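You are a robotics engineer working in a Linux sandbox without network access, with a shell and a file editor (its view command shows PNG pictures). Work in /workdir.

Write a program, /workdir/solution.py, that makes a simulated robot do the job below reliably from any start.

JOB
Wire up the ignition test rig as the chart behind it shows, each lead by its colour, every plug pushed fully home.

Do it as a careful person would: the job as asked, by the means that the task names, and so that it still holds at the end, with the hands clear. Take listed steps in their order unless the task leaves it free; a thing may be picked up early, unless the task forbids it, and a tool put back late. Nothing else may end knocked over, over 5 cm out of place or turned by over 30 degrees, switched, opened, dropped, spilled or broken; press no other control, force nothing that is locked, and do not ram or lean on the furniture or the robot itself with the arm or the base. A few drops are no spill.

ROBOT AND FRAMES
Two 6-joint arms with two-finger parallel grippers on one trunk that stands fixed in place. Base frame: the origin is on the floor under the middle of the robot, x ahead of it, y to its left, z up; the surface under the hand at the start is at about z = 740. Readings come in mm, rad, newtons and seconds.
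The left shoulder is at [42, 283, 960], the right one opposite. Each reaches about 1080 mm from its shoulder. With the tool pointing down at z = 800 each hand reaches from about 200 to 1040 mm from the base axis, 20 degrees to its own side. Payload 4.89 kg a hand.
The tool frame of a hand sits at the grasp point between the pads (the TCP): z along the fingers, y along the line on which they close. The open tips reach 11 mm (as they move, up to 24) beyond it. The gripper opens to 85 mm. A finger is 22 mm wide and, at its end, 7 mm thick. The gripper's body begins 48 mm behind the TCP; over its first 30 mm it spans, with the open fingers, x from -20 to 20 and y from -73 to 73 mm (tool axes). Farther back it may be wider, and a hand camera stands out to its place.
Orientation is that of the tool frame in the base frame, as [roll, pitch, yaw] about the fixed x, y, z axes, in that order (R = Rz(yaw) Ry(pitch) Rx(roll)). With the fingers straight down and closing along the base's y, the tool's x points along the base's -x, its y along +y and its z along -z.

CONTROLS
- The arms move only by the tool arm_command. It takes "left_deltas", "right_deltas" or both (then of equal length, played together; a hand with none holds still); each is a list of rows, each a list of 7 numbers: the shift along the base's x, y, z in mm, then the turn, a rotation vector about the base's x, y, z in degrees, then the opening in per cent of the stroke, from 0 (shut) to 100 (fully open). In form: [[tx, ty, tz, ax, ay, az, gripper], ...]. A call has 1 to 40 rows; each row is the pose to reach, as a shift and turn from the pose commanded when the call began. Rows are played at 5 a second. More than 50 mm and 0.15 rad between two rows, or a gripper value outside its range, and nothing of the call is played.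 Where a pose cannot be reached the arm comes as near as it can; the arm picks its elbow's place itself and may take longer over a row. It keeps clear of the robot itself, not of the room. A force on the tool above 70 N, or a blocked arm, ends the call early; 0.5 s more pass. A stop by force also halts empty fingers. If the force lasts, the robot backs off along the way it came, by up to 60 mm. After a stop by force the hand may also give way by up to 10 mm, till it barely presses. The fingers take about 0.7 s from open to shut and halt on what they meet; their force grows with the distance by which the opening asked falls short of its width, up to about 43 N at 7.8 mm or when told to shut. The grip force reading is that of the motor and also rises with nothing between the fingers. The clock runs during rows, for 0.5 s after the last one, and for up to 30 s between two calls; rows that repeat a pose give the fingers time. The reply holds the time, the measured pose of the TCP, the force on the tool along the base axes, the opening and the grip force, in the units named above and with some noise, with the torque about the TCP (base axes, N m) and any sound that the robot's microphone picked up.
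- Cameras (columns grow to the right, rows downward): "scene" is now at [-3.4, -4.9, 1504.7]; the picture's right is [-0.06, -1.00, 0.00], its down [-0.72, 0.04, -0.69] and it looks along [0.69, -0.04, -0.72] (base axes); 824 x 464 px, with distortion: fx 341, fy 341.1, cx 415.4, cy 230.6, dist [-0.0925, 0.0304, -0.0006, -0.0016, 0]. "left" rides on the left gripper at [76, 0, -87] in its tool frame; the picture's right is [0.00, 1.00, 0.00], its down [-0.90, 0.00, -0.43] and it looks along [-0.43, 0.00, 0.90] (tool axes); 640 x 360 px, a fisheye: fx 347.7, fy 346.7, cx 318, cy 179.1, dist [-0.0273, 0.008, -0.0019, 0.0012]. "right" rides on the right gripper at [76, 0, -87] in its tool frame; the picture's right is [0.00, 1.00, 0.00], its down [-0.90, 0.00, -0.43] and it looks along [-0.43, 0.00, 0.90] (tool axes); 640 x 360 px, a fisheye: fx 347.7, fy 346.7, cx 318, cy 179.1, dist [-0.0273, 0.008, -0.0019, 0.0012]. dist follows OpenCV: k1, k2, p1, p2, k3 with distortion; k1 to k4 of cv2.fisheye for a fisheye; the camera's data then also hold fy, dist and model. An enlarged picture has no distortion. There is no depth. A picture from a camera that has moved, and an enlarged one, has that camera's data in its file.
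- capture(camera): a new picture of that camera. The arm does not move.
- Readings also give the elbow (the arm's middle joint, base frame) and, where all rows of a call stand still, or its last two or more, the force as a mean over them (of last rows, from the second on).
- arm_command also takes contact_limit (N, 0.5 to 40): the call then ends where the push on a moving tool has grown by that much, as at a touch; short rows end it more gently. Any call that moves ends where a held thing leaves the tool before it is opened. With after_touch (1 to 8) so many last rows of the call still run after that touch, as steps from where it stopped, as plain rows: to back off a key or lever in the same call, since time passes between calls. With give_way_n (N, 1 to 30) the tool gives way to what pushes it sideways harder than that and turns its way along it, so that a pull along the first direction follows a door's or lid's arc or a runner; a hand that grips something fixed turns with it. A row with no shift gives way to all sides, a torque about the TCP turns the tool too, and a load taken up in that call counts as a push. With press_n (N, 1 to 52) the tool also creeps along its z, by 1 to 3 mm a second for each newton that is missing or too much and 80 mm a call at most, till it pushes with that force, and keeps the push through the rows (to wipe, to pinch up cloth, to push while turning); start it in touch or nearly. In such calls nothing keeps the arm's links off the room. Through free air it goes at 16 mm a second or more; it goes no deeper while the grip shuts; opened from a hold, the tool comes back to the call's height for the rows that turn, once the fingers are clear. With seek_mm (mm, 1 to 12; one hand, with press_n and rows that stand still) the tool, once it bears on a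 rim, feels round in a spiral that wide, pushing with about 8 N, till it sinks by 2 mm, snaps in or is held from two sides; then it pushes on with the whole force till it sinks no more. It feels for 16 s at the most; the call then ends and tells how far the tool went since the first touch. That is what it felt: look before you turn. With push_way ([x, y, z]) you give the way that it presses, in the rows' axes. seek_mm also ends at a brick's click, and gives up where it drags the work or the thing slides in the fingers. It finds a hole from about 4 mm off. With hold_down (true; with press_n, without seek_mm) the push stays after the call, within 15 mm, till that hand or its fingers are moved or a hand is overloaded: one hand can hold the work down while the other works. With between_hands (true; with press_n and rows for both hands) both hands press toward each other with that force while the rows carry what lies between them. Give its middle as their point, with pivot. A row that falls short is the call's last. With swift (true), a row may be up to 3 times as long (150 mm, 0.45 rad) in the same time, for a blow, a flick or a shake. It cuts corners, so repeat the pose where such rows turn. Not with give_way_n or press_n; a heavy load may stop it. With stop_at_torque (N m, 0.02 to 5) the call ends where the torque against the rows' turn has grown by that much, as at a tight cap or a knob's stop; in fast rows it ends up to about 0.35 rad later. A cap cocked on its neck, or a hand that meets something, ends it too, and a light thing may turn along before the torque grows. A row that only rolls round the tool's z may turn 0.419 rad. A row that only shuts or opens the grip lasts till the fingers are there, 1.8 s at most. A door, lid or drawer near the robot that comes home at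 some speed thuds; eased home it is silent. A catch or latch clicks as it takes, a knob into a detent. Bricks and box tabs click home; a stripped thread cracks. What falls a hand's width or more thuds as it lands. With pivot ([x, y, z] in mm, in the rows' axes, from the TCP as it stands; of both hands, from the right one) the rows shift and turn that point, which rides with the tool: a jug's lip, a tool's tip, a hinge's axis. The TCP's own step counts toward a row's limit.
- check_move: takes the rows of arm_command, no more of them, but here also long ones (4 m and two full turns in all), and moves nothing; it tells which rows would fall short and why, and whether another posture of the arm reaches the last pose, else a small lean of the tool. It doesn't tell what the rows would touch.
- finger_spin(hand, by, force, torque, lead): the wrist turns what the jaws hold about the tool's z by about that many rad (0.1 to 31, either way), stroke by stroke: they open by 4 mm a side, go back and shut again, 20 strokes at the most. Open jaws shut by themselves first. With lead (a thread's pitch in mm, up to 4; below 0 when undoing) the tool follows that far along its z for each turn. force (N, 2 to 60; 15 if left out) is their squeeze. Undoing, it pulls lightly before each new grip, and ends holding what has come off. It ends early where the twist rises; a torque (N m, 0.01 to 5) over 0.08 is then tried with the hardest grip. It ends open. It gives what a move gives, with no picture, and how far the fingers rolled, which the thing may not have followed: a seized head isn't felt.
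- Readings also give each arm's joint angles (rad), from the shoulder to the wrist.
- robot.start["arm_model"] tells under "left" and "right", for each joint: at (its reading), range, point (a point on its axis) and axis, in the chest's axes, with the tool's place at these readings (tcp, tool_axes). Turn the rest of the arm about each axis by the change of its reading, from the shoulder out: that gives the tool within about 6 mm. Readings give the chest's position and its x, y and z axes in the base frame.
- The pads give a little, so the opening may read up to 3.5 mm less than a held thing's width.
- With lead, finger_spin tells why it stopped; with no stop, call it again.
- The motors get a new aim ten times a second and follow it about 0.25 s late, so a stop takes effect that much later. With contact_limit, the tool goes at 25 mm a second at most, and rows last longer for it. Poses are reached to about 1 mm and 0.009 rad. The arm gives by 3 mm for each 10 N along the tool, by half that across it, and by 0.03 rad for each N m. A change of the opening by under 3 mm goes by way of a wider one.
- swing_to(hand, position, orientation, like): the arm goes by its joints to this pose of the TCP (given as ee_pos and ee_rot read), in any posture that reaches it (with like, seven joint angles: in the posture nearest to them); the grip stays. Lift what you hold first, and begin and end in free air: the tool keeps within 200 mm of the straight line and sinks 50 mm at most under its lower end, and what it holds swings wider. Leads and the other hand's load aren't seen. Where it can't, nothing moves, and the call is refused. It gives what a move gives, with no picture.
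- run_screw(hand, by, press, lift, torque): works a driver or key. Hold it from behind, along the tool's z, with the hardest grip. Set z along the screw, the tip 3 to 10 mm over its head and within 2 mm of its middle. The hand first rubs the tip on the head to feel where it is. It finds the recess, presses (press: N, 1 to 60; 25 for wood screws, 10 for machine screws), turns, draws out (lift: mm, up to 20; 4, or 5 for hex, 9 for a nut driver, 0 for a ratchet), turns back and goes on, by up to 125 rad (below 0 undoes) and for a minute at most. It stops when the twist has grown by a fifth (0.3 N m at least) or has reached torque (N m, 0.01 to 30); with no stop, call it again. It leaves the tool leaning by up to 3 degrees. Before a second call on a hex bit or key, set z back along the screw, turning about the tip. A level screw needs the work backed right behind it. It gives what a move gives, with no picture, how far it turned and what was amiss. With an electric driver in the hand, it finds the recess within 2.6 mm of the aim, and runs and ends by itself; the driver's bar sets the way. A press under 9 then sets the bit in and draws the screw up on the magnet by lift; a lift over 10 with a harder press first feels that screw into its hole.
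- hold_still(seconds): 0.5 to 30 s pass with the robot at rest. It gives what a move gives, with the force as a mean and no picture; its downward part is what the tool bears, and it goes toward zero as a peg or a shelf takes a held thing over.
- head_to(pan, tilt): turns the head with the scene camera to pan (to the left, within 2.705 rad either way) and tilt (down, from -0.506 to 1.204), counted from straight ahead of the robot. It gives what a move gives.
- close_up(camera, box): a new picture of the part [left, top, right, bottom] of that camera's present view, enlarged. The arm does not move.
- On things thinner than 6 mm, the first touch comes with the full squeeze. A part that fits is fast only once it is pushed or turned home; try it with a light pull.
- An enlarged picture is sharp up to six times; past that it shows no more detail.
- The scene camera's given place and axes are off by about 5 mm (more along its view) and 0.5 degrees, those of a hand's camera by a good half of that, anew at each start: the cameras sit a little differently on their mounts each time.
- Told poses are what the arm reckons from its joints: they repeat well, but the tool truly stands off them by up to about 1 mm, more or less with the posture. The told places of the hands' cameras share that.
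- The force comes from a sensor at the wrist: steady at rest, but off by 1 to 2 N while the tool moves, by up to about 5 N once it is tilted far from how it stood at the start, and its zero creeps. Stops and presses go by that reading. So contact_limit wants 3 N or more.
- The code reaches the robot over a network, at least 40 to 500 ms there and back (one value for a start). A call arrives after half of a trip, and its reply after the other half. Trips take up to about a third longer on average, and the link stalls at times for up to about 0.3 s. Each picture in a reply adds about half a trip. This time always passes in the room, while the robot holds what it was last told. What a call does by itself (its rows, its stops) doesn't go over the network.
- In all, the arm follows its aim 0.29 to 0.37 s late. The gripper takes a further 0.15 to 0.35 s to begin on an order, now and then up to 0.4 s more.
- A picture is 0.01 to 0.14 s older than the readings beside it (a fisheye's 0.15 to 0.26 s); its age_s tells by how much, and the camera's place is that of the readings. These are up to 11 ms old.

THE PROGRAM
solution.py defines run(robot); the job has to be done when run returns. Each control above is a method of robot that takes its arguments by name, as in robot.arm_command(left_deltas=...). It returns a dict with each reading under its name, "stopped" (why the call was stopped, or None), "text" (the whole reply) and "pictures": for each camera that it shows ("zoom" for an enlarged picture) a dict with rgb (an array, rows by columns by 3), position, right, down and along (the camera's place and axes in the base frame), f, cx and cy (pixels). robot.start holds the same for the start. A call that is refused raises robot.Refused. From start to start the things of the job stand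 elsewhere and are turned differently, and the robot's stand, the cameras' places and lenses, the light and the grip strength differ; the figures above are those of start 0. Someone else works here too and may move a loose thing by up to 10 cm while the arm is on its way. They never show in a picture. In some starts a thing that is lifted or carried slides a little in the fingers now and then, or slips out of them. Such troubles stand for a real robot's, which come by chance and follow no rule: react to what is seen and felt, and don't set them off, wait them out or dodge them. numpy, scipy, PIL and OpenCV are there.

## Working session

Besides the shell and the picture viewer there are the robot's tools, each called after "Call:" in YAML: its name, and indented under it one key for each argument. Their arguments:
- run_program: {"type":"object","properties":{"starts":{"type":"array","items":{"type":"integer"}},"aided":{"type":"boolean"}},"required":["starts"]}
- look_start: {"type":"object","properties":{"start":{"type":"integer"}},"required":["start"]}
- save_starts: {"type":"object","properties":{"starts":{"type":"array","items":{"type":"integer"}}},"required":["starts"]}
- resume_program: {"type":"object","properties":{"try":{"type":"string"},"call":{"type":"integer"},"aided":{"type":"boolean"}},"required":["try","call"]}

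Start 0 reads:
time_s: 0.0
left_ee_pos: [608.0, 214.3, 1109.1]
left_ee_rot: [-3.141, 0.0, 3.141]
left_wrist_force: [0.0, 0.0, 0.0]
left_wrist_torque: [0.0, 0.0, 0.0]
left_grip_width: 85.1
left_grasp_force: 0.0
left_joint angles: [0.127, 0.187, 0.0, 1.452, 1.639, 1.571, 0.127]
left_elbow: [137.1, 403.2, 1378.0]
right_ee_pos: [503.9, -245.1, 1129.6]
right_ee_rot: [-3.141, 0.0, 3.141]
right_wrist_force: [0.0, 0.0, 0.0]
right_wrist_torque: [0.0, 0.0, 0.0]
right_grip_width: 85.1
right_grasp_force: 0.0
right_joint angles: [0.091, -0.08, 0.0, 1.681, 1.602, 1.571, 0.091]
right_elbow: [26.1, -415.9, 1384.1]
chest position: [0.1, -0.1, 959.8]
chest axes: [[1.0, 0.0, 0.0], [0.0, 1.0, 0.0], [0.0, 0.0, 1.0]]
head pan, tilt: [-0.059, 0.808]
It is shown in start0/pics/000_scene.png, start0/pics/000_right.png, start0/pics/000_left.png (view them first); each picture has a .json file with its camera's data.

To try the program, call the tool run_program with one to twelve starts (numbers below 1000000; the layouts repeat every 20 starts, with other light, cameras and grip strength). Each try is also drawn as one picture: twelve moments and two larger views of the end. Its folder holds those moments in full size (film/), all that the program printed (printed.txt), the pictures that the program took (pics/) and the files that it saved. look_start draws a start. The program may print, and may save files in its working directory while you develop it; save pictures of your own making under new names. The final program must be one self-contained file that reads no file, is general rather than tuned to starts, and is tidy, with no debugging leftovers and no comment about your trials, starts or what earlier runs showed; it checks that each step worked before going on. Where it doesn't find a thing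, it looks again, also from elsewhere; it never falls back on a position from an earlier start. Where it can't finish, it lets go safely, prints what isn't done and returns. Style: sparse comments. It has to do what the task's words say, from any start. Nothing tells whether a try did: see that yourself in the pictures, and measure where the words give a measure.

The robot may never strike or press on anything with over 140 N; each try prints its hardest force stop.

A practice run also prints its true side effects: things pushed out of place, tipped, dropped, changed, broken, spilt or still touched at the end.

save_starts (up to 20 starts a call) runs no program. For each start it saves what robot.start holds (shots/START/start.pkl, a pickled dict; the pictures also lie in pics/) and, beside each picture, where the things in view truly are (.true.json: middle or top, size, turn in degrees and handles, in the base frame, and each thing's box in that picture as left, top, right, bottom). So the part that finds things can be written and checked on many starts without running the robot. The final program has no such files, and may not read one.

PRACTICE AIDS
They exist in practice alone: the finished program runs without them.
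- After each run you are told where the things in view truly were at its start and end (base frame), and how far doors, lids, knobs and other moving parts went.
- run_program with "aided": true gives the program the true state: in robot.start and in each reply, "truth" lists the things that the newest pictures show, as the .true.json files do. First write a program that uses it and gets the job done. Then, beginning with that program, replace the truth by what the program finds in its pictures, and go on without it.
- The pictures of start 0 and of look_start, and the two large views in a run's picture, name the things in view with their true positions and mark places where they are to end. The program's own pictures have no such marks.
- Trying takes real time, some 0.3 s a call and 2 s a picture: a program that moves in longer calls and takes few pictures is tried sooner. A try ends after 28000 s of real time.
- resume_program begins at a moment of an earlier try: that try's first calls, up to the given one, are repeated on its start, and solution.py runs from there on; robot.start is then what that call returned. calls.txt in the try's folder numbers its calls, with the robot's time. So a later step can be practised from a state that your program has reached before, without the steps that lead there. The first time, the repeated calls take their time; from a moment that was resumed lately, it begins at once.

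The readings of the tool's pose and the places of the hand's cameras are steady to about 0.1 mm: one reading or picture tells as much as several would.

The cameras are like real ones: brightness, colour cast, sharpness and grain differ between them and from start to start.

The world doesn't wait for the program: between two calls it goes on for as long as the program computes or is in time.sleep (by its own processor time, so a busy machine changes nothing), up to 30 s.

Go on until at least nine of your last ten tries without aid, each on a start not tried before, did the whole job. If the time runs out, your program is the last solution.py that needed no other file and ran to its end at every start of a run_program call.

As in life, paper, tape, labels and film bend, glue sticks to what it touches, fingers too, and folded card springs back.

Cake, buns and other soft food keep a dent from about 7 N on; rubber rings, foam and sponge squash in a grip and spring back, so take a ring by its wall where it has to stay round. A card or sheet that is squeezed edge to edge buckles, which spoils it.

```bash
cd /workdir; ls -laR . | head -50; cat start0/pics/*.json; nproc; python3 -c "import cv2,scipy,numpy;print(cv2.__version__,scipy.__version__,numpy.__version__)"
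```

```text
.:
total 16
drwxr-xr-x  4 agent agent 4096 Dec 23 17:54 .
drwxr-xr-x 22 root  root  4096 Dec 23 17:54 ..
drwxr-xr-x  2 agent agent 4096 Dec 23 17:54 pics
drwxr-xr-x  3 agent agent 4096 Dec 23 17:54 start0

./pics:
total 8
drwxr-xr-x 2 agent agent 4096 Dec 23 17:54 .
drwxr-xr-x 4 agent agent 4096 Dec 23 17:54 ..

./start0:
total 12
drwxr-xr-x 3 agent agent 4096 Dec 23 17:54 .
drwxr-xr-x 4 agent agent 4096 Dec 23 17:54 ..
drwxr-xr-x 2 agent agent 4096 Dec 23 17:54 pics

./start0/pics:
total 1180
drwxr-xr-x 2 agent agent   4096 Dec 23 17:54 .
drwxr-xr-x 3 agent agent   4096 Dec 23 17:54 ..
-rw-r--r-- 1 agent agent    266 Jan  1  1970 000_left.json
-rw-r--r-- 1 agent agent 348929 Jan  1  1970 000_left.png
-rw-r--r-- 1 agent agent    270 Jan  1  1970 000_right.json
-rw-r--r-- 1 agent agent 308870 Jan  1  1970 000_right.png
-rw-r--r-- 1 agent agent    274 Jan  1  1970 000_scene.json
-rw-r--r-- 1 agent agent 521886 Jan  1  1970 000_scene.png
{"position": [532.2, 214.7, 1195.6], "right": [0.0009, 1.0, 0.0003], "down": [0.9029, -0.0009, 0.43], "along": [0.43, -0.0001, -0.9029], "f": 347.7, "cx": 318.0, "cy": 179.1, "fy": 346.7, "dist": [-0.0273, 0.008, -0.0019, 0.0012], "model": "fisheye", "age_s": 0.167}{"position": [427.6, -244.8, 1216.2], "right": [0.0008, 1.0, 0.0004], "down": [0.9025, -0.0009, 0.4306], "along": [0.4306, 0.0001, -0.9025], "f": 347.7, "cx": 318.0, "cy": 179.1, "fy": 346.7, "dist": [-0.0273, 0.008, -0.0019, 0.0012], "model": "fisheye", "age_s": 0.232}{"position": [-3.4, -4.9, 1504.7], "right": [-0.0595, -0.9982, 0.0], "down": [-0.7212, 0.043, -0.6913], "along": [0.6901, -0.0411, -0.7225], "f": 341.0, "cx": 415.4, "cy": 230.6, "fy": 341.1, "dist": [-0.0925, 0.0304, -0.0006, -0.0016, 0], "model": "radial", "age_s": 0.042}2
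4.12.0 1.16.1 2.3.5
```

View /workdir/start0/pics/000_scene.png

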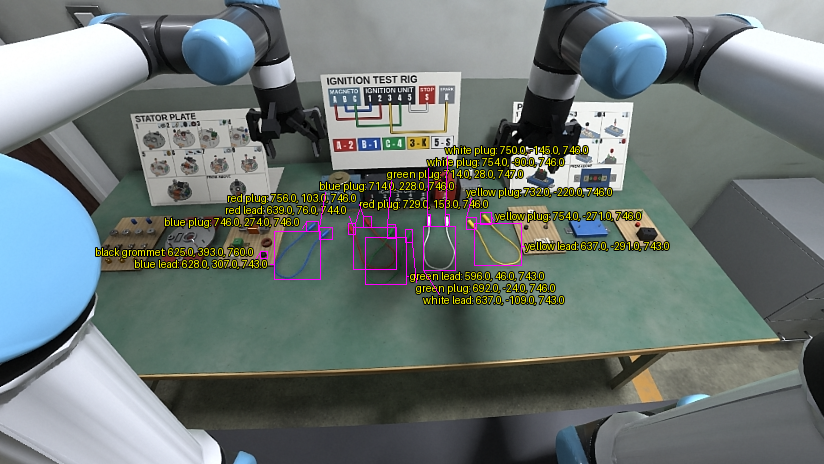

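View /workdir/start0/pics/000_right.png

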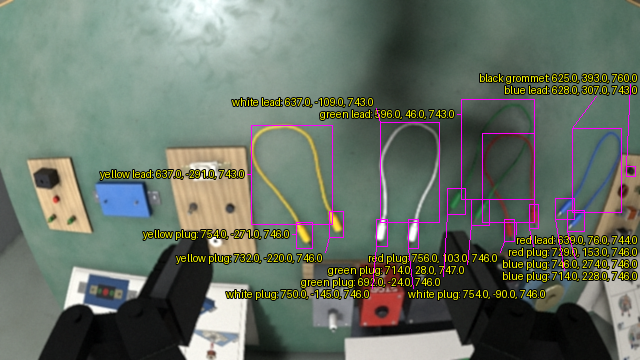

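View /workdir/start0/pics/000_left.png

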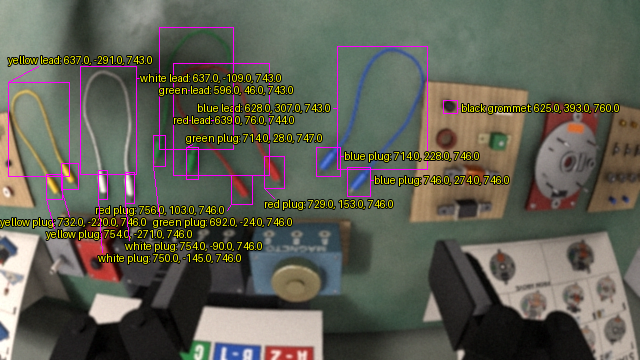

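Call:
save_starts:
  starts: [0,1,2,3,4,5,6,7,8,9,10,11,12,13,14,15,16,17,18,19]

```text
shots/0: start.pkl, pics/000_scene.true.json, pics/000_right.true.json, pics/000_left.true.json
shots/1: start.pkl, pics/000_scene.true.json, pics/000_right.true.json, pics/000_left.true.json
shots/2: start.pkl, pics/000_scene.true.json, pics/000_right.true.json, pics/000_left.true.json
shots/3: start.pkl, pics/000_scene.true.json, pics/000_right.true.json, pics/000_left.true.json
shots/4: start.pkl, pics/000_scene.true.json, pics/000_right.true.json, pics/000_left.true.json
shots/5: start.pkl, pics/000_scene.true.json, pics/000_right.true.json, pics/000_left.true.json
shots/6: start.pkl, pics/000_scene.true.json, pics/000_right.true.json, pics/000_left.true.json
shots/7: start.pkl, pics/000_scene.true.json, pics/000_right.true.json, pics/000_left.true.json
shots/8: start.pkl, pics/000_scene.true.json, pics/000_right.true.json, pics/000_left.true.json
shots/9: start.pkl, pics/000_scene.true.json, pics/000_right.true.json, pics/000_left.true.json
shots/10: start.pkl, pics/000_scene.true.json, pics/000_right.true.json, pics/000_left.true.json
shots/11: start.pkl, pics/000_scene.true.json, pics/000_right.true.json, pics/000_left.true.json
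shots/12: start.pkl, pics/000_scene.true.json, pics/000_right.true.json, pics/000_left.true.json
shots/13: start.pkl, pics/000_scene.true.json, pics/000_right.true.json, pics/000_left.true.json
shots/14: start.pkl, pics/000_scene.true.json, pics/000_right.true.json, pics/000_left.true.json
shots/15: start.pkl, pics/000_scene.true.json, pics/000_right.true.json, pics/000_left.true.json
shots/16: start.pkl, pics/000_scene.true.json, pics/000_right.true.json, pics/000_left.true.json
shots/17: start.pkl, pics/000_scene.true.json, pics/000_right.true.json, pics/000_left.true.json
shots/18: start.pkl, pics/000_scene.true.json, pics/000_right.true.json, pics/000_left.true.json
shots/19: start.pkl, pics/000_scene.true.json, pics/000_right.true.json, pics/000_left.true.json
```

```bash
cd /workdir; ls shots/0 shots/0/pics; cat shots/0/pics/000_scene.true.json; python3 -c "
import pickle
d=pickle.load(open('shots/0/start.pkl','rb'))
for k,v in d.items():
    if k!='pictures': print(k,v)
for k,v in d['pictures'].items(): print(k,{a:(b if a!='rgb' else b.shape) for a,b in v.items()})
"
python3 -c "
import cv2,numpy as np,pickle
ims=[]
for i in range(20):
    d=pickle.load(open(f'shots/{i}/start.pkl','rb'))
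    im=d['pictures']['scene']['rgb'][...,::-1]
    print(i,im.shape,d['left_ee_pos'],d['right_ee_pos'],d['pictures']['scene']['position'],d['chest position'] if 'chest position' in d else '')
    ims.append(cv2.resize(im,(824,464)))
for k in range(0,20,4):
    cv2.imwrite(f'pics/m{k}.png',np.vstack([np.hstack(ims[k:k+2]),np.hstack(ims[k+2:k+4])]))
"
```

```text
shots/0:
pics
start.pkl

shots/0/pics:
000_left.json
000_left.png
000_left.true.json
000_right.json
000_right.png
000_right.true.json
000_scene.json
000_scene.png
000_scene.true.json
{"time_s": 0.0, "things": [{"name": "red lead", "centre": [639.0, 76.0, 744.0], "corners": [[575.0, 78.0, 745.0], [604.0, 20.0, 742.0], [732.0, 91.0, 746.0], [705.0, 142.0, 746.0]], "top_z": 746.0, "box": [353, 227, 396, 269]}, {"name": "red plug", "centre": [729.0, 153.0, 746.0], "size": [13.0, 13.0, 54.0], "yaw": -65.0, "tilt": 90, "foot_top_z": [739.0, 754.0], "box": [348, 223, 355, 234]}, {"name": "red plug", "centre": [756.0, 103.0, 746.0], "size": [13.0, 13.0, 54.0], "yaw": -63.0, "tilt": 90, "foot_top_z": [740.0, 753.0], "box": [363, 216, 371, 227]}, {"name": "blue lead", "centre": [628.0, 307.0, 743.0], "corners": [[557.0, 303.0, 742.0], [692.0, 244.0, 746.0], [724.0, 289.0, 746.0], [581.0, 354.0, 742.0]], "top_z": 746.0, "box": [274, 231, 320, 279]}, {"name": "blue plug", "centre": [746.0, 274.0, 746.0], "size": [13.0, 13.0, 54.0], "yaw": -125.0, "tilt": 90, "foot_top_z": [740.0, 753.0], "box": [306, 221, 318, 231]}, {"name": "blue plug", "centre": [714.0, 228.0, 746.0], "size": [13.0, 13.0, 54.0], "yaw": -125.0, "tilt": 90, "foot_top_z": [740.0, 753.0], "box": [319, 227, 332, 239]}, {"name": "green lead", "centre": [596.0, 46.0, 743.0], "corners": [[527.0, 46.0, 742.0], [667.0, -13.0, 746.0], [689.0, 39.0, 746.0], [551.0, 97.0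, 742.0]], "top_z": 747.0, "box": [365, 237, 406, 284]}, {"name": "green plug", "centre": [714.0, 28.0, 747.0], "size": [13.0, 13.0, 54.0], "yaw": -112.0, "tilt": 90, "foot_top_z": [740.0, 753.0], "box": [387, 224, 395, 238]}, {"name": "green plug", "centre": [692.0, -24.0, 746.0], "size": [13.0, 13.0, 54.0], "yaw": -112.0, "tilt": 90, "foot_top_z": [740.0, 753.0], "box": [405, 229, 412, 242]}, {"name": "yellow lead", "centre": [637.0, -291.0, 743.0], "corners": [[572.0, -284.0, 742.0], [592.0, -343.0, 742.0], [730.0, -282.0, 746.0], [708.0, -230.0, 746.0]], "top_z": 746.0, "box": [474, 223, 521, 265]}, {"name": "yellow plug", "centre": [732.0, -220.0, 746.0], "size": [13.0, 13.0, 54.0], "yaw": -67.0, "tilt": 90, "foot_top_z": [740.0, 753.0], "box": [466, 217, 476, 229]}, {"name": "yellow plug", "centre": [754.0, -271.0, 746.0], "size": [13.0, 13.0, 54.0], "yaw": -67.0, "tilt": 90, "foot_top_z": [740.0, 753.0], "box": [480, 212, 491, 224]}, {"name": "white lead", "centre": [637.0, -109.0, 743.0], "corners": [[572.0, -130.0, 742.0], [723.0, -143.0, 746.0], [727.0, -88.0, 746.0], [579.0, -75.0, 742.0]], "top_z": 746.0, "box": [423, 226, 455, 270]}, {"name": "white plug", "centre": [754.0, -90.0, 746.0], "size": [13.0, 13.0, 54.0], "yaw": -94.0, "tilt": 90, "foot_top_z": [740.0, 753.0], "box": [427, 214, 430, 226]}, {"name": "white plug", "centre": [750.0, -145.0, 746.0], "size": [13.0, 13.0, 54.0], "yaw": -94.0, "tilt": 90, "foot_top_z": [740.0, 753.0], "box": [445, 214, 449, 226]}, {"name": "black grommet", "centre": [625.0, 393.0, 760.0], "size": [16.0, 16.0, 20.0], "yaw": 90.0, "tilt": 0, "foot_top_z": [750.0, 770.0], "box": [260, 251, 267, 258]}]}stopped None
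text time_s: 0.0
left_ee_pos: [608.0, 214.3, 1109.1]
left_ee_rot: [-3.141, 0.0, 3.141]
left_wrist_force: [0.0, 0.0, 0.0]
left_wrist_torque: [0.0, 0.0, 0.0]
left_grip_width: 85.1
left_grasp_force: 0.0
left_joint angles: [0.127, 0.187, 0.0, 1.452, 1.639, 1.571, 0.127]
left_elbow: [137.1, 403.2, 1378.0]
right_ee_pos: [503.9, -245.1, 1129.6]
right_ee_rot: [-3.141, 0.0, 3.141]
right_wrist_force: [0.0, 0.0, 0.0]
right_wrist_torque: [0.0, 0.0, 0.0]
right_grip_width: 85.1
right_grasp_force: 0.0
right_joint angles: [0.091, -0.08, 0.0, 1.681, 1.602, 1.571, 0.091]
right_elbow: [26.1, -415.9, 1384.1]
chest position: [0.1, -0.1, 959.8]
chest axes: [[1.0, 0.0, 0.0], [0.0, 1.0, 0.0], [0.0, 0.0, 1.0]]
head pan, tilt: [-0.059, 0.808]
time_s 0.0
left_ee_pos [608.0, 214.3, 1109.1]
left_ee_rot [-3.141, 0.0, 3.141]
left_wrist_force [0.0, 0.0, 0.0]
left_wrist_torque [0.0, 0.0, 0.0]
left_grip_width 85.1
left_grasp_force 0.0
left_joint angles [0.127, 0.187, 0.0, 1.452, 1.639, 1.571, 0.127]
left_elbow [137.1, 403.2, 1378.0]
right_ee_pos [503.9, -245.1, 1129.6]
right_ee_rot [-3.141, 0.0, 3.141]
right_wrist_force [0.0, 0.0, 0.0]
right_wrist_torque [0.0, 0.0, 0.0]
right_grip_width 85.1
right_grasp_force 0.0
right_joint angles [0.091, -0.08, 0.0, 1.681, 1.602, 1.571, 0.091]
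right_elbow [26.1, -415.9, 1384.1]
chest position [0.1, -0.1, 959.8]
chest axes [[1.0, 0.0, 0.0], [0.0, 1.0, 0.0], [0.0, 0.0, 1.0]]
head pan, tilt [-0.059, 0.808]
arm_model {'left': {'at': [0.12811, 0.18692, 0.0, 1.45211, 1.63869, 1.57097, 0.12776], 'range': [[-2.96706, 2.96706], [-1.65806, 1.95477], [0.0, 0.0], [0.03491, 2.86234], [-1.15192, 4.76475], [-2.96706, 2.96706], [-3.05433, 3.05433]], 'point': [[60.0, 420.0, 0.0], [42.4, 283.1, 0.0], [42.4, 283.1, 0.0], [137.4, 403.0, 417.6], [525.3, 353.0, 390.9], [509.1, 227.0, 390.9], [608.2, 214.2, 290.9]], 'axis': [[0.0, 0.0, -1.0], [0.1278, 0.9918, 0.0], [0.0, 0.0, 0.0], [0.1278, 0.9918, 0.0], [-0.1278, -0.9918, 0.0], [0.9918, -0.1278, -0.0003], [0.0002, -0.0002, 1.0]], 'slides': [False, False, False, False, False, False, False], 'tcp': [608.2, 214.3, 148.9], 'tool_axes': [[-1.0, 0.0005, 0.0002], [0.0005, 1.0, 0.0002], [-0.0002, 0.0002, -1.0]]}, 'right': {'at': [0.09041, -0.07959, 0.0, 1.68145, 1.60239, 1.57027, 0.09058], 'range': [[-2.96706, 2.96706], [-1.65806, 1.95477], [0.0, 0.0], [0.03491, 2.86234], [-1.15192, 4.76475], [-2.96706, 2.96706], [-3.05433, 3.05433]], 'point': [[60.0, -420.0, 0.0], [47.5, -282.6, 0.0], [47.5, -282.6, 0.0], [25.7, -416.1, 423.7], [415.9, -380.7, 411.5], [404.4, -254.2, 411.5], [504.1, -245.1, 311.5]], 'axis': [[0.0, 0.0, 1.0], [-0.0903, 0.9959, 0.0], [0.0, 0.0, 0.0], [-0.0903, 0.9959, 0.0], [0.0903, -0.9959, 0.0], [-0.9959, -0.0903, -0.0005], [0.0005, 0.0006, -1.0]], 'slides': [False, False, False, False, False, False, False], 'tcp': [504.1, -245.0, 169.5], 'tool_axes': [[-1.0, 0.0002, -0.0005], [0.0002, 1.0, 0.0006], [0.0005, 0.0006, -1.0]]}}
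scene {'position': array([  -3.4,   -4.9, 1504.7]), 'right': array([-0.0595, -0.9982,  0.    ]), 'down': array([-0.7212,  0.043 , -0.6913]), 'along': array([ 0.6901, -0.0411, -0.7225]), 'f': 341.0, 'cx': 415.4, 'cy': 230.6, 'fy': 341.1, 'dist': array([-0.0925,  0.0304, -0.0006, -0.0016,  0.    ]), 'model': 'radial', 'age_s': 0.042, 'rgb': (464, 824, 3)}
right {'position': array([ 427.6, -244.8, 1216.2]), 'right': array([8.e-04, 1.e+00, 4.e-04]), 'down': array([ 9.025e-01, -9.000e-04,  4.306e-01]), 'along': array([ 4.306e-01,  1.000e-04, -9.025e-01]), 'f': 347.7, 'cx': 318.0, 'cy': 179.1, 'fy': 346.7, 'dist': array([-0.0273,  0.008 , -0.0019,  0.0012]), 'model': 'fisheye', 'age_s': 0.232, 'rgb': (360, 640, 3)}
left {'position': array([ 532.2,  214.7, 1195.6]), 'right': array([9.e-04, 1.e+00, 3.e-04]), 'down': array([ 9.029e-01, -9.000e-04,  4.300e-01]), 'along': array([ 4.300e-01, -1.000e-04, -9.029e-01]), 'f': 347.7, 'cx': 318.0, 'cy': 179.1, 'fy': 346.7, 'dist': array([-0.0273,  0.008 , -0.0019,  0.0012]), 'model': 'fisheye', 'age_s': 0.167, 'rgb': (360, 640, 3)}
0 (464, 824, 3) [608.0, 214.3, 1109.1] [503.9, -245.1, 1129.6] [  -3.4   -4.9 1504.7] [0.1, -0.1, 959.8]
1 (464, 824, 3) [608.8, 427.8, 1061.4] [588.5, -106.9, 1062.2] [  -5.4    8.5 1502. ] [-0.0, 0.1, 960.0]
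2 (464, 824, 3) [535.9, 306.6, 1021.9] [543.8, -134.3, 1025.5] [  -6.4   -5.6 1500.1] [0.1, -0.1, 960.1]
3 (464, 824, 3) [620.4, 295.3, 1123.6] [549.8, -109.2, 1055.2] [  -2.8    6.  1505.8] [-0.1, -0.1, 960.0]
4 (464, 824, 3) [675.0, 360.7, 1093.5] [519.3, -211.4, 1064.6] [  -9.7   29.4 1503.1] [0.2, -0.1, 960.1]
5 (464, 824, 3) [504.4, 244.9, 1116.5] [661.8, -300.0, 1033.9] [  -3.2    6.2 1505.1] [-0.0, -0.1, 960.1]
6 (464, 824, 3) [546.9, 122.2, 1059.7] [561.1, -292.1, 1081.6] [  -8.2    4.2 1497.6] [0.0, -0.0, 959.9]
7 (464, 824, 3) [547.0, 300.5, 1105.5] [598.4, -147.0, 1093.2] [  -6.6   -5.8 1499.8] [-0.0, 0.0, 960.0]
8 (464, 824, 3) [669.1, 234.9, 1028.0] [553.8, -262.5, 1101.4] [  -7.5   -5.3 1498.6] [-0.0, -0.0, 960.1]
9 (464, 824, 3) [599.2, 365.0, 1036.6] [587.1, -219.4, 1080.8] [  -8.4   -5.3 1497.4] [-0.1, 0.1, 960.2]
10 (464, 824, 3) [598.3, 381.2, 1083.8] [520.7, -207.9, 1114.7] [  -5.4   -3.8 1501.5] [0.1, 0.0, 959.9]
11 (464, 824, 3) [590.2, 237.7, 1121.7] [631.1, -258.1, 1086.1] [-4.2000e+00  8.0000e-01  1.5033e+03] [0.2, 0.0, 960.1]
12 (464, 824, 3) [573.7, 335.3, 1113.6] [553.8, -88.0, 1049.1] [  -7.7   -2.6 1498.2] [0.0, 0.0, 960.1]
13 (464, 824, 3) [514.7, 221.8, 1110.2] [685.9, -341.1, 1067.1] [-7.5000e+00 -1.4000e+00  1.4985e+03] [0.0, 0.2, 959.9]
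14 (464, 824, 3) [559.2, 264.2, 1094.0] [500.6, -253.0, 1112.2] [-4.6000e+00  1.2000e+00  1.5027e+03] [0.1, 0.1, 960.0]
15 (464, 824, 3) [617.6, 261.0, 1048.8] [518.9, -209.3, 1049.3] [  -8.6   17.7 1499.6] [-0.1, -0.0, 960.0]
16 (464, 824, 3) [525.2, 196.5, 1121.1] [659.7, -352.1, 1064.1] [  -6.1    4.7 1500.5] [-0.0, -0.2, 960.0]
17 (464, 824, 3) [528.8, 185.2, 1105.5] [612.0, -256.6, 1098.5] [-4.7000e+00 -1.2000e+00  1.5024e+03] [-0.2, -0.0, 960.0]
18 (464, 824, 3) [572.0, 350.7, 1129.6] [538.7, -154.6, 1040.5] [  -8.6   16.8 1499.3] [-0.1, -0.1, 960.0]
19 (464, 824, 3) [582.5, 222.9, 1109.5] [605.0, -303.3, 1082.6] [  -6.     2.2 1500.5] [-0.1, -0.1, 960.0]
```

View /workdir/pics/m0.png

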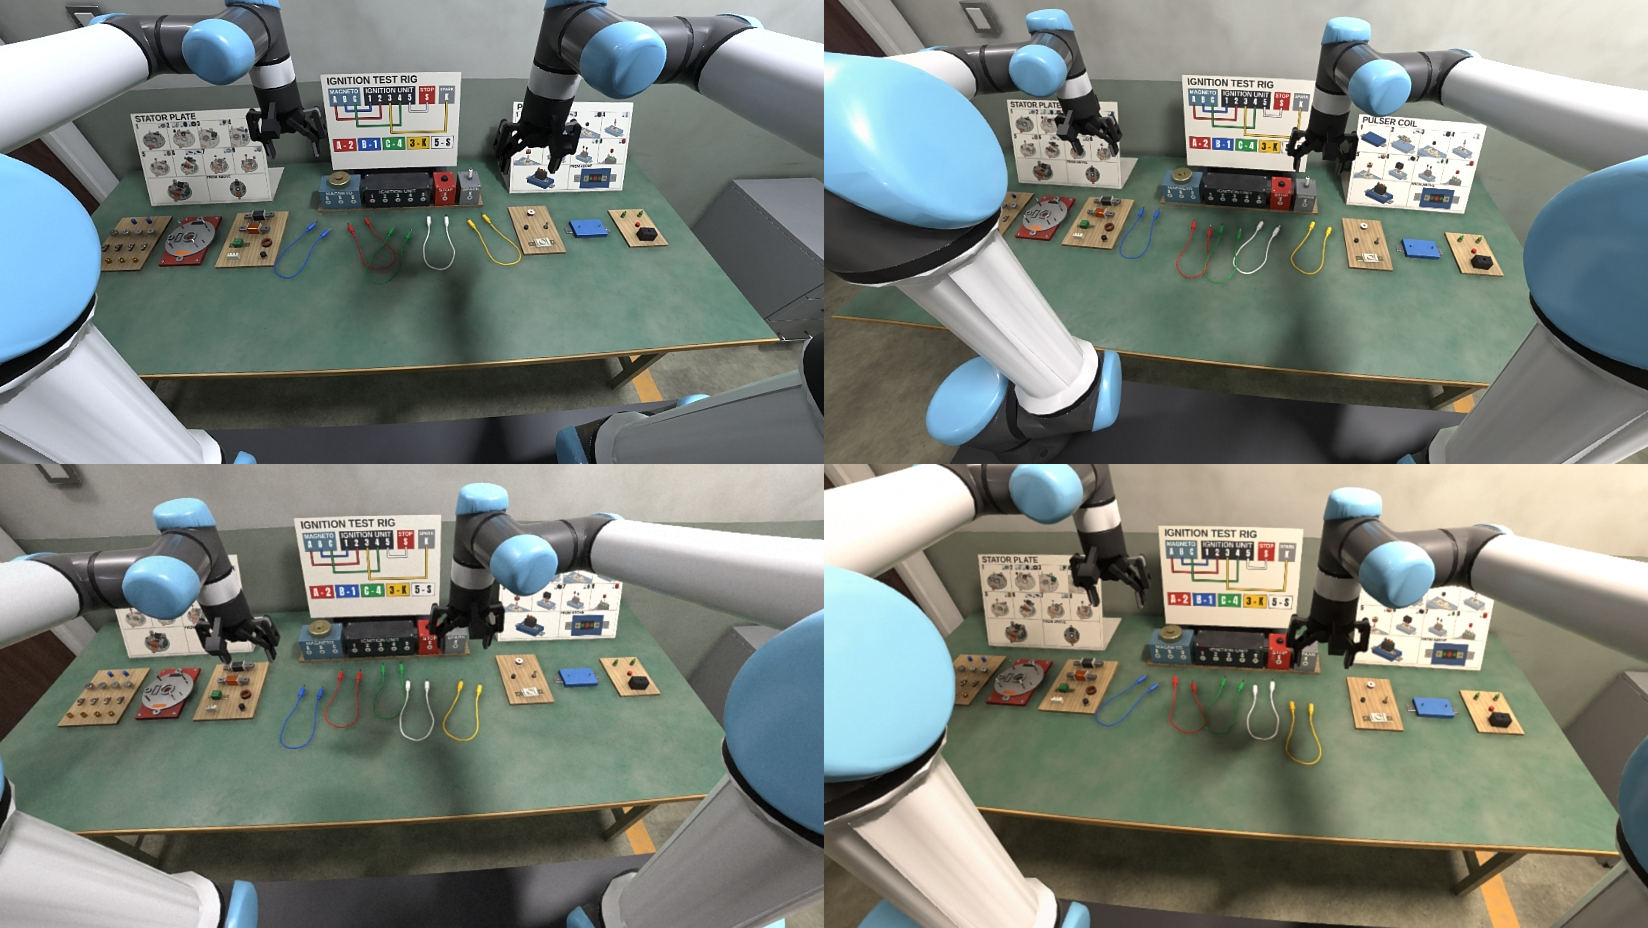

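View /workdir/pics/m4.png

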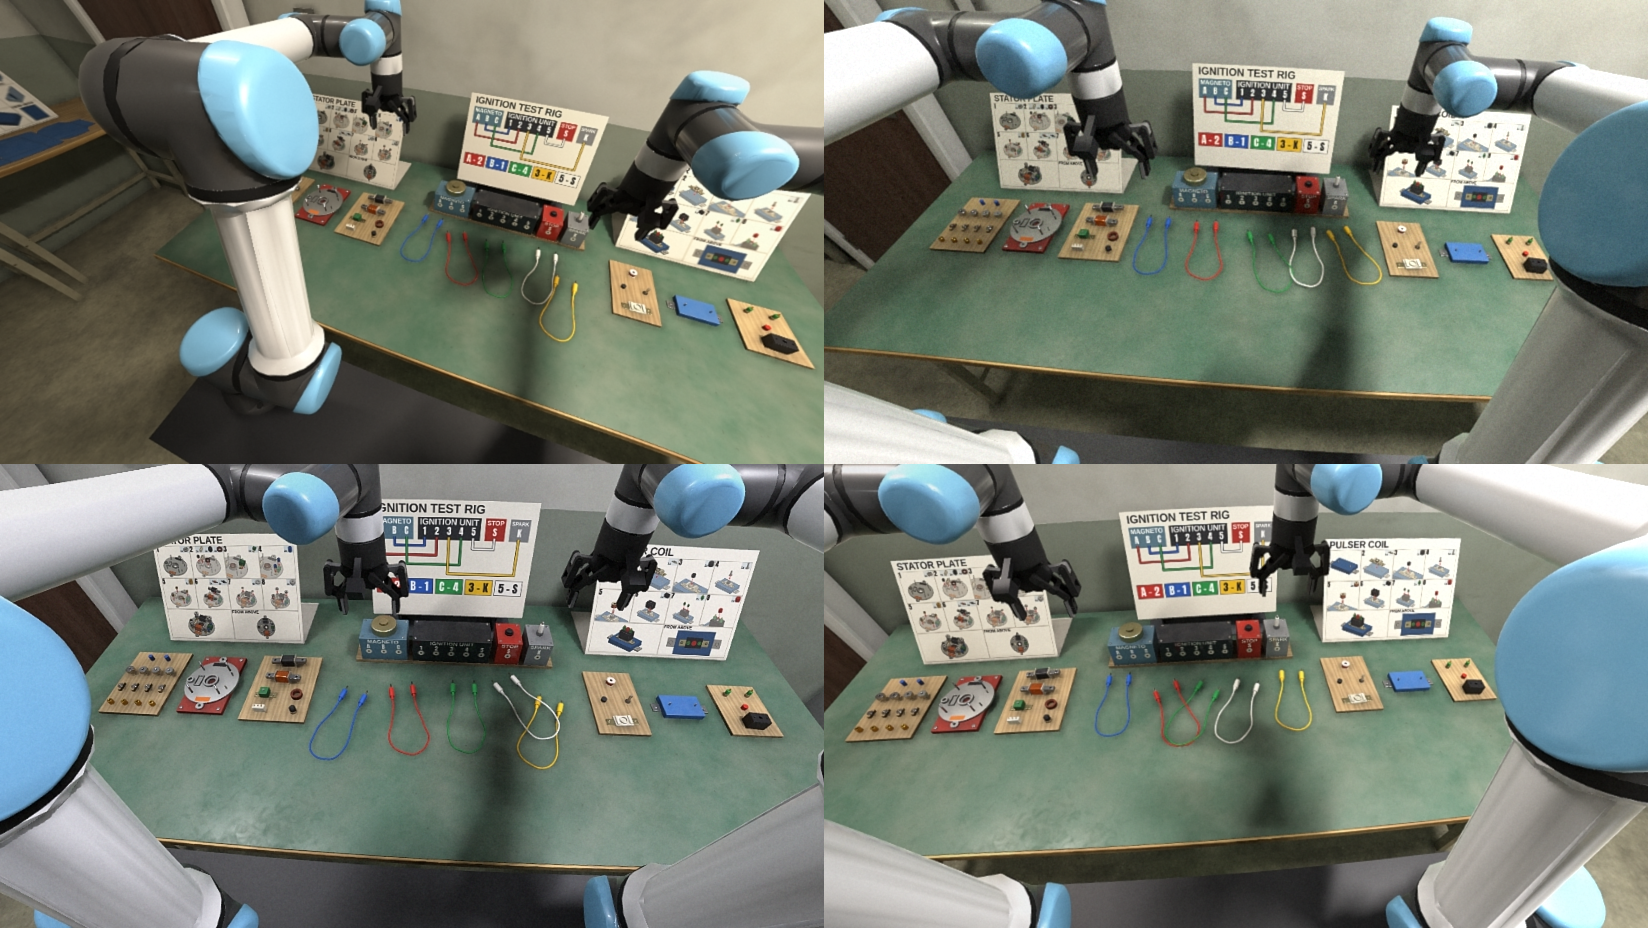

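```bash
cd /workdir; cat > util.py <<'E'
import cv2,numpy as np,pickle,json
def proj(c,P):
    P=np.atleast_2d(np.asarray(P,float))-np.array(c['position'])
    X=np.stack([P@np.array(c['right']),P@np.array(c['down']),P@np.array(c['along'])],1)
    K=np.array([[c['f'],0,c['cx']],[0,c.get('fy',c['f']),c['cy']],[0,0,1.]])
    if c.get('model')=='fisheye':
        return cv2.fisheye.projectPoints(X[None],np.zeros(3),np.zeros(3),K,np.array(c['dist'],float))[0][0]
    return cv2.projectPoints(X,np.zeros(3),np.zeros(3),K,np.array(c.get('dist',np.zeros(5)),float))[0][:,0]
E
python3 -c "
from util import *
ims=[]
for i in range(20):
    d=pickle.load(open(f'shots/{i}/start.pkl','rb'))
    c=d['pictures']['scene']
    u,v=proj(c,[850,0,790])[0]
    im=cv2.getRectSubPix(c['rgb'][...,::-1].copy(),(270,230),(u,v))
    ims.append(cv2.resize(im,None,fx=1.5,fy=1.5,interpolation=cv2.INTER_CUBIC))
    t=json.load(open(f'shots/{i}/pics/000_scene.true.json'))
    print(i,[(x['name'][0],*map(int,x['centre']),int(x['yaw'])) for x in t['things'] if 'plug' in x['name']], set(x['name'] for x in t['things'] if 'plug' not in x['name'] and 'lead' not in x['name']))
cv2.imwrite('pics/all.png',np.vstack([np.hstack(ims[k:k+5]) for k in range(0,20,5)]))
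"
```

```text
0 [('r', 729, 153, 746, -65), ('r', 756, 103, 746, -63), ('b', 746, 274, 746, -125), ('b', 714, 228, 746, -125), ('g', 714, 28, 747, -112), ('g', 692, -24, 746, -112), ('y', 732, -220, 746, -67), ('y', 754, -271, 746, -67), ('w', 754, -90, 746, -94), ('w', 750, -145, 746, -94)] {'black grommet'}
1 [('r', 671, 230, 746, -88), ('r', 647, 173, 746, -89), ('b', 711, 418, 746, -93), ('b', 708, 363, 746, -93), ('g', 659, 138, 746, -93), ('g', 643, 78, 746, -97), ('y', 709, -154, 746, -110), ('y', 690, -207, 746, -110), ('w', 692, 14, 746, -111), ('w', 671, -39, 746, -114)] {'black grommet'}
2 [('r', 744, 178, 746, -96), ('r', 737, 123, 746, -96), ('b', 685, 287, 746, -99), ('b', 677, 232, 746, -99), ('g', 762, 51, 746, -88), ('g', 764, -5, 746, -88), ('y', 681, -175, 746, -109), ('y', 663, -228, 746, -109), ('w', 691, -22, 746, -95), ('w', 687, -77, 746, -95)] {'black grommet'}
3 [('r', 796, 263, 746, -78), ('r', 774, 203, 746, -73), ('b', 794, 365, 746, -123), ('b', 763, 318, 746, -123), ('g', 799, 117, 746, -99), ('g', 787, 63, 746, -102), ('y', 719, -85, 746, -85), ('y', 715, -139, 746, -94), ('w', 777, 21, 746, -88), ('w', 796, -29, 746, -92)] {'coil bracket'}
4 [('r', 662, 164, 746, -68), ('r', 683, 112, 746, -68), ('b', 718, 263, 746, -96), ('b', 712, 207, 746, -96), ('g', 670, 35, 746, -76), ('g', 684, -19, 746, -76), ('y', 607, -192, 746, -96), ('y', 601, -248, 746, -96), ('w', 696, -129, 746, -89), ('w', 697, -185, 746, -89)] {'copper lighting coil'}
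5 [('r', 741, 172, 746, -85), ('r', 746, 116, 746, -85), ('b', 751, 313, 746, -88), ('b', 753, 257, 746, -88), ('g', 715, 17, 746, -74), ('g', 711, -42, 746, -69), ('y', 737, -211, 746, -69), ('y', 757, -263, 746, -69), ('w', 733, -109, 746, -90), ('w', 745, -163, 746, -92)] {'round magnet'}
6 [('r', 604, 106, 746, -79), ('r', 615, 51, 746, -79), ('b', 592, 229, 746, -105), ('b', 578, 176, 746, -105), ('g', 625, -52, 746, -89), ('g', 627, -108, 746, -88), ('y', 593, -270, 746, -110), ('y', 574, -323, 746, -110), ('w', 634, -169, 746, -59), ('w', 663, -216, 746, -59)] {'round magnet'}
7 [('r', 643, 167, 746, -71), ('r', 678, 115, 747, -73), ('b', 711, 306, 746, -91), ('b', 710, 250, 746, -91), ('g', 671, 51, 746, -118), ('g', 635, 6, 746, -115), ('y', 695, -182, 746, -97), ('y', 688, -237, 746, -97), ('w', 670, -52, 746, -110), ('w', 650, -105, 746, -110)] {'black grommet'}
8 [('r', 641, 143, 746, -85), ('r', 646, 87, 746, -85), ('b', 618, 254, 746, -109), ('b', 600, 201, 746, -109), ('g', 685, -5, 746, -93), ('g', 673, -51, 746, -89), ('y', 652, -199, 746, -86), ('y', 655, -254, 746, -86), ('w', 711, -101, 746, -100), ('w', 707, -156, 746, -95)] {'brown oil seal'}
9 [('r', 591, 184, 746, -56), ('r', 621, 137, 746, -57), ('b', 642, 345, 746, -76), ('b', 656, 291, 746, -76), ('g', 591, 75, 747, -70), ('g', 632, 21, 746, -72), ('y', 543, -143, 746, -66), ('y', 566, -194, 746, -66), ('w', 640, -79, 746, -94), ('w', 636, -135, 746, -94)] {'brown oil seal'}
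10 [('r', 726, 165, 746, -92), ('r', 724, 109, 746, -92), ('b', 645, 293, 746, -82), ('b', 652, 237, 746, -82), ('g', 752, 55, 746, -86), ('g', 756, 0, 746, -86), ('y', 734, -176, 747, -100), ('y', 727, -229, 746, -98), ('w', 723, -73, 746, -68), ('w', 752, -123, 746, -72)] {'black grommet'}
11 [('r', 748, 118, 746, -111), ('r', 728, 66, 746, -111), ('b', 732, 249, 746, -80), ('b', 740, 192, 746, -80), ('g', 735, 24, 746, -86), ('g', 739, -32, 746, -86), ('y', 677, -269, 746, -107), ('y', 674, -331, 746, -114), ('w', 747, -127, 746, -79), ('w', 758, -182, 746, -83)] {'black grommet'}
12 [('r', 666, 252, 746, -91), ('r', 666, 196, 747, -92), ('b', 675, 350, 746, -98), ('b', 667, 295, 746, -98), ('g', 698, 125, 746, -124), ('g', 667, 78, 746, -124), ('y', 626, -103, 746, -65), ('y', 650, -154, 746, -65), ('w', 653, 27, 746, -112), ('w', 632, -25, 746, -112)] {'round magnet'}
13 [('r', 664, 155, 746, -123), ('r', 634, 108, 746, -123), ('b', 567, 237, 746, -80), ('b', 577, 183, 746, -80), ('g', 607, 46, 746, -98), ('g', 600, -9, 746, -98), ('y', 569, -207, 746, -127), ('y', 535, -252, 746, -127), ('w', 648, -48, 746, -89), ('w', 648, -104, 746, -89)] {'wound bobbin'}
14 [('r', 691, 146, 746, -103), ('r', 679, 92, 746, -103), ('b', 650, 275, 746, -102), ('b', 639, 220, 746, -102), ('g', 669, 35, 746, -104), ('g', 655, -19, 746, -104), ('y', 647, -195, 746, -53), ('y', 681, -240, 746, -52), ('w', 652, -87, 746, -53), ('w', 686, -132, 746, -53)] {'black grommet'}
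15 [('r', 711, 169, 746, -110), ('r', 691, 116, 746, -110), ('b', 677, 352, 746, -103), ('b', 664, 297, 746, -103), ('g', 665, 60, 746, -87), ('g', 668, 4, 746, -87), ('y', 705, -142, 746, -106), ('y', 689, -196, 746, -106), ('w', 643, -46, 746, -119), ('w', 620, -91, 746, -116)] {'black grommet'}
16 [('r', 651, 123, 746, -79), ('r', 662, 68, 746, -79), ('b', 705, 223, 746, -118), ('b', 679, 174, 746, -118), ('g', 674, -6, 746, -57), ('g', 705, -53, 746, -57), ('y', 654, -244, 746, -75), ('y', 668, -298, 746, -75), ('w', 663, -124, 746, -91), ('w', 662, -180, 746, -91)] {'round magnet'}
17 [('r', 687, 142, 746, -120), ('r', 653, 100, 746, -120), ('b', 657, 293, 746, -74), ('b', 692, 243, 746, -61), ('g', 682, 34, 746, -98), ('g', 674, -21, 746, -98), ('y', 615, -197, 746, -66), ('y', 637, -249, 746, -66), ('w', 688, -87, 746, -78), ('w', 700, -141, 746, -78)] {'round magnet'}
18 [('r', 637, 241, 746, -69), ('r', 656, 189, 746, -69), ('b', 715, 304, 746, -90), ('b', 715, 248, 746, -90), ('g', 700, 130, 746, -126), ('g', 668, 85, 746, -126), ('y', 665, -125, 746, -99), ('y', 656, -179, 746, -100), ('w', 620, 19, 746, -64), ('w', 645, -32, 746, -64)] {'coil bracket'}
19 [('r', 637, 125, 747, -124), ('r', 594, 70, 746, -132), ('b', 629, 237, 746, -81), ('b', 650, 177, 746, -77), ('g', 650, 3, 746, -85), ('g', 654, -52, 746, -83), ('y', 643, -247, 746, -70), ('y', 662, -300, 746, -70), ('w', 658, -123, 746, -119), ('w', 631, -171, 746, -120)] {'round magnet'}
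```

View /workdir/pics/all.png

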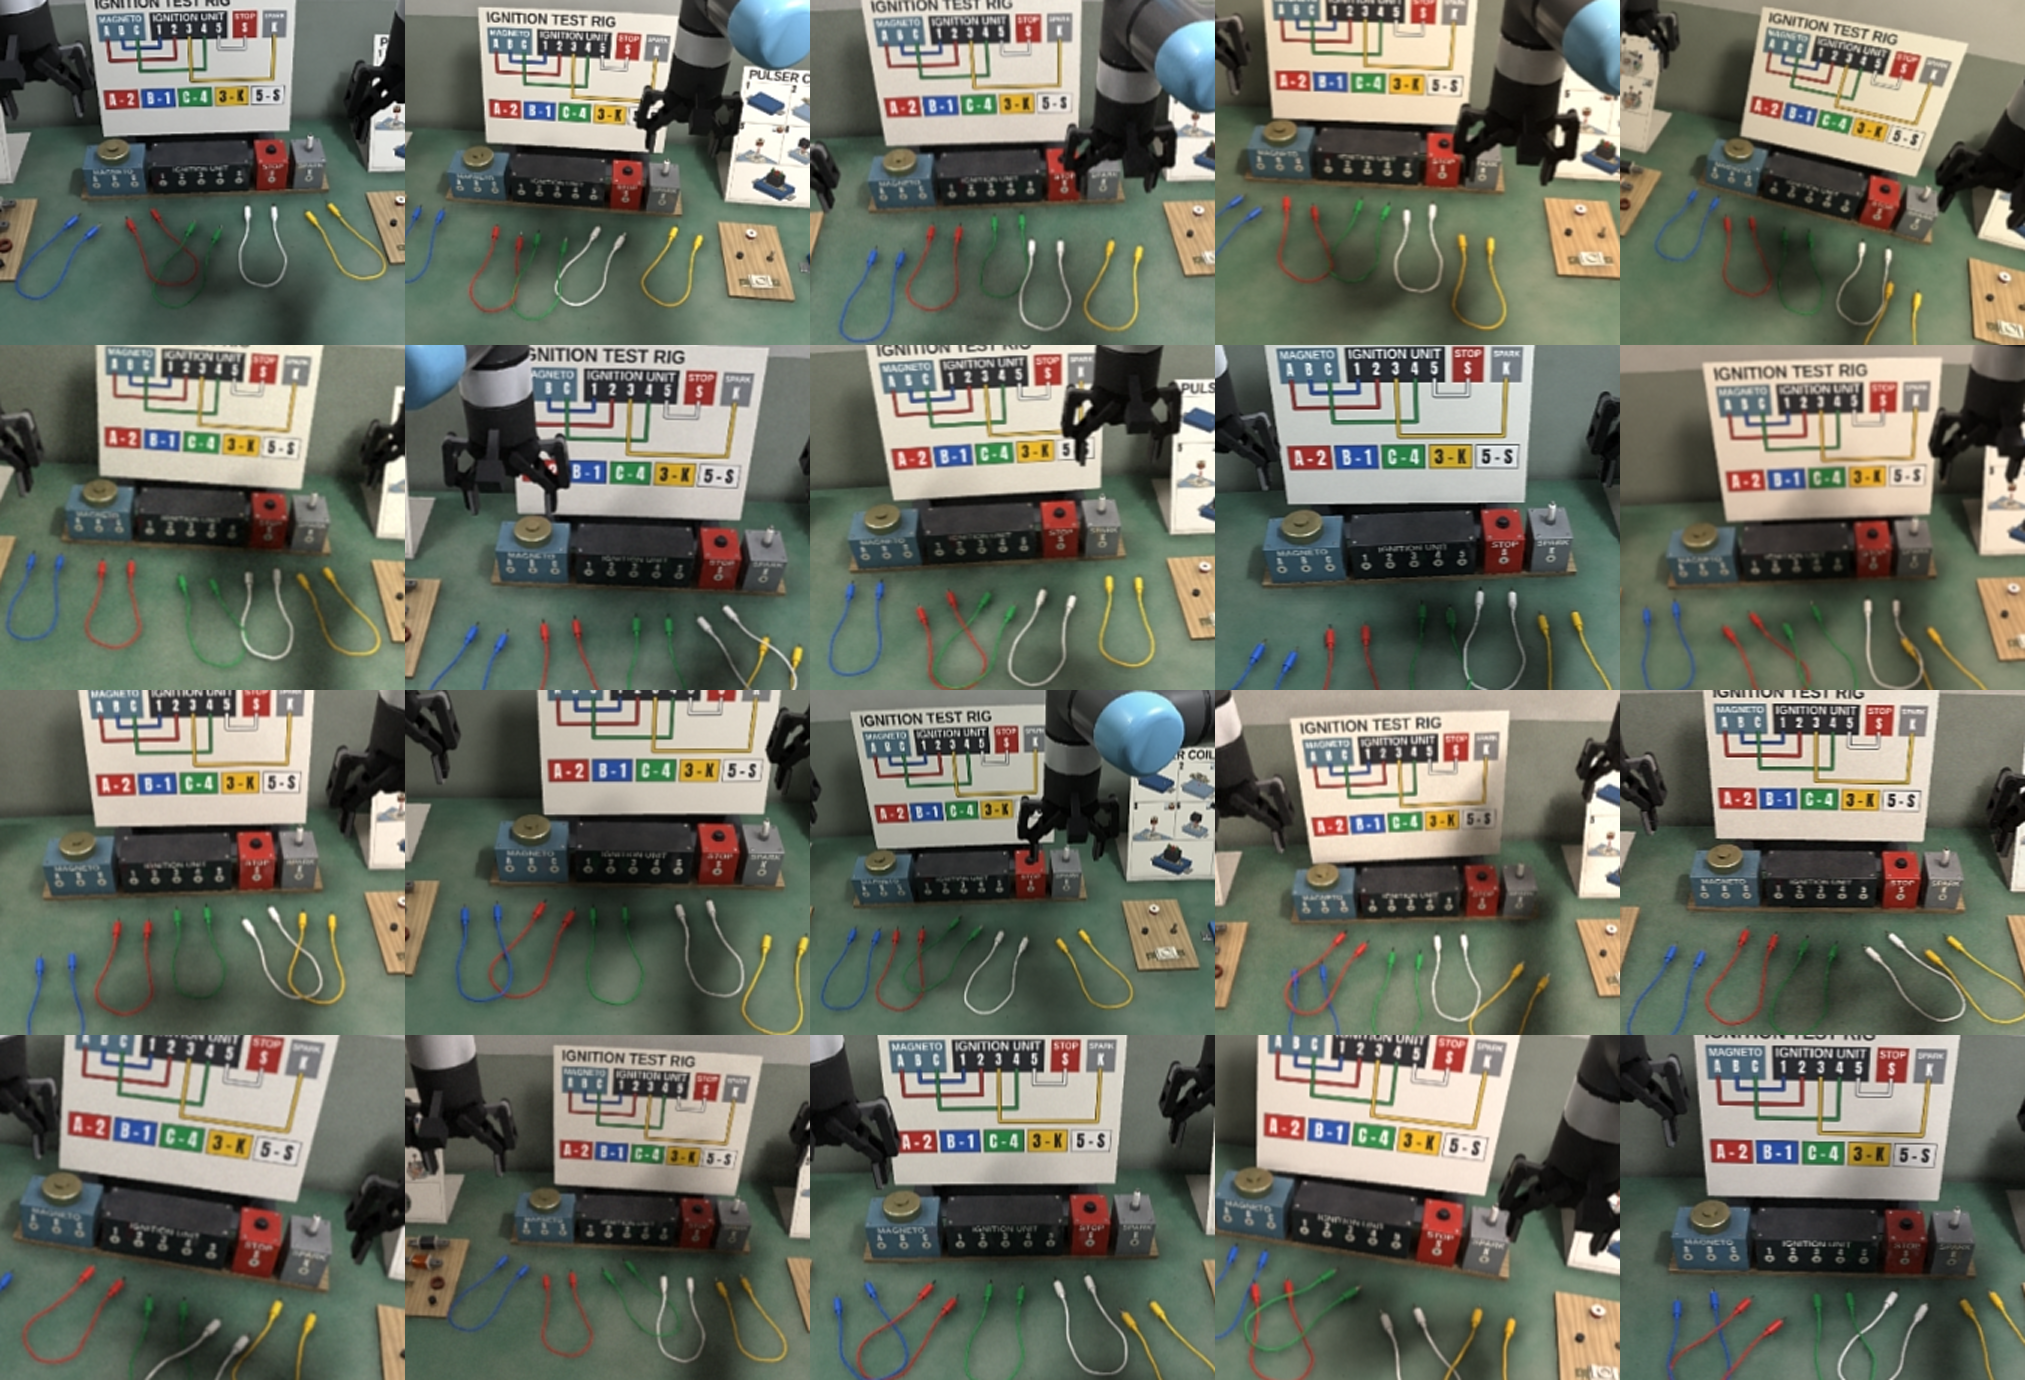

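```bash
cd /workdir; cat > base.py <<'E'
import numpy as np, cv2, pickle, time
from scipy.spatial.transform import Rotation as Rot
DOWN = np.diag([-1., 1., -1.])
def tool(yaw=0., lean=0.):
    return Rot.from_euler('z', yaw, degrees=True).as_matrix() @ Rot.from_euler('y', -lean, degrees=True).as_matrix() @ DOWN
class Arm:
    def __init__(s, robot, side):
        s.robot, s.side = robot, side
        s.take(robot.start)
        s.p, s.R = s.mp.copy(), s.mR.copy()
        s.g = min(100, s.w/0.85)
    def take(s, r):
        s.r = r
        s.mp = np.array(r[s.side+'_ee_pos']); s.mR = Rot.from_euler('xyz', r[s.side+'_ee_rot']).as_matrix()
        s.w = r[s.side+'_grip_width']; s.F = np.array(r[s.side+'_wrist_force'])
    def move(s, p=None, R=None, g=None, step=35., hold=1, **kw):
        p = s.p if p is None else np.array(p, float); R = s.R if R is None else R; g = s.g if g is None else g
        d = p - s.p; rv = Rot.from_matrix(R @ s.R.T).as_rotvec()
        n = int(max(1, np.ceil(np.linalg.norm(d)/step), np.ceil(np.linalg.norm(rv)/0.13)))
        rows = [[*map(float, d*k/n), *map(float, np.degrees(rv)*k/n), float(g)] for k in range(1, n+1)]
        rows += [rows[-1]]*hold
        r = s.robot.arm_command(**{s.side+'_deltas': rows}, **kw)
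        s.take(r); s.g = g
        if r['stopped']:
            s.p, s.R = s.mp.copy(), s.mR.copy(); print('stopped', r['stopped'])
        else:
            s.p, s.R = p, R
        return r
def save(name, obj):
    pickle.dump(obj, open(name+'.pkl', 'wb'))
E
cat base.py > solution.py; cat >> solution.py <<'E'
def run(robot):
    print(robot.start.get('truth'))
    L, R = Arm(robot,'left'), Arm(robot,'right')
    r = robot.close_up(camera='scene', box=[310,150,490,250]); print(r['text']); print({k:v for k,v in r['pictures']['zoom'].items() if k!='rgb'}, r['pictures']['zoom']['rgb'].shape)
    r = robot.close_up(camera='scene', box=[310,65,480,175])
    r = robot.close_up(camera='scene', box=[270,200,530,290])
    r = L.move([700,130,900], tool()); print(r['text'], r['pictures'].keys())
    r = robot.capture(camera='left'); print(r['text'])
    r = L.move([740,130,810], tool())
    r = robot.capture(camera='left')
    r = robot.close_up(camera='left', box=[160,90,480,270]);print({k:v for k,v in r['pictures']['zoom'].items() if k!='rgb'}, r['pictures']['zoom']['rgb'].shape)
    r = L.move([740,30,830], tool(0,30))
    r = robot.capture(camera='left')
    r = robot.close_up(camera='left', box=[160,30,480,210])
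    r = L.move([680,0,900], tool(0,30))
    r = robot.capture(camera='left')
    r = L.move([680,250,1000], tool())
E
```

```text
(no output)
```

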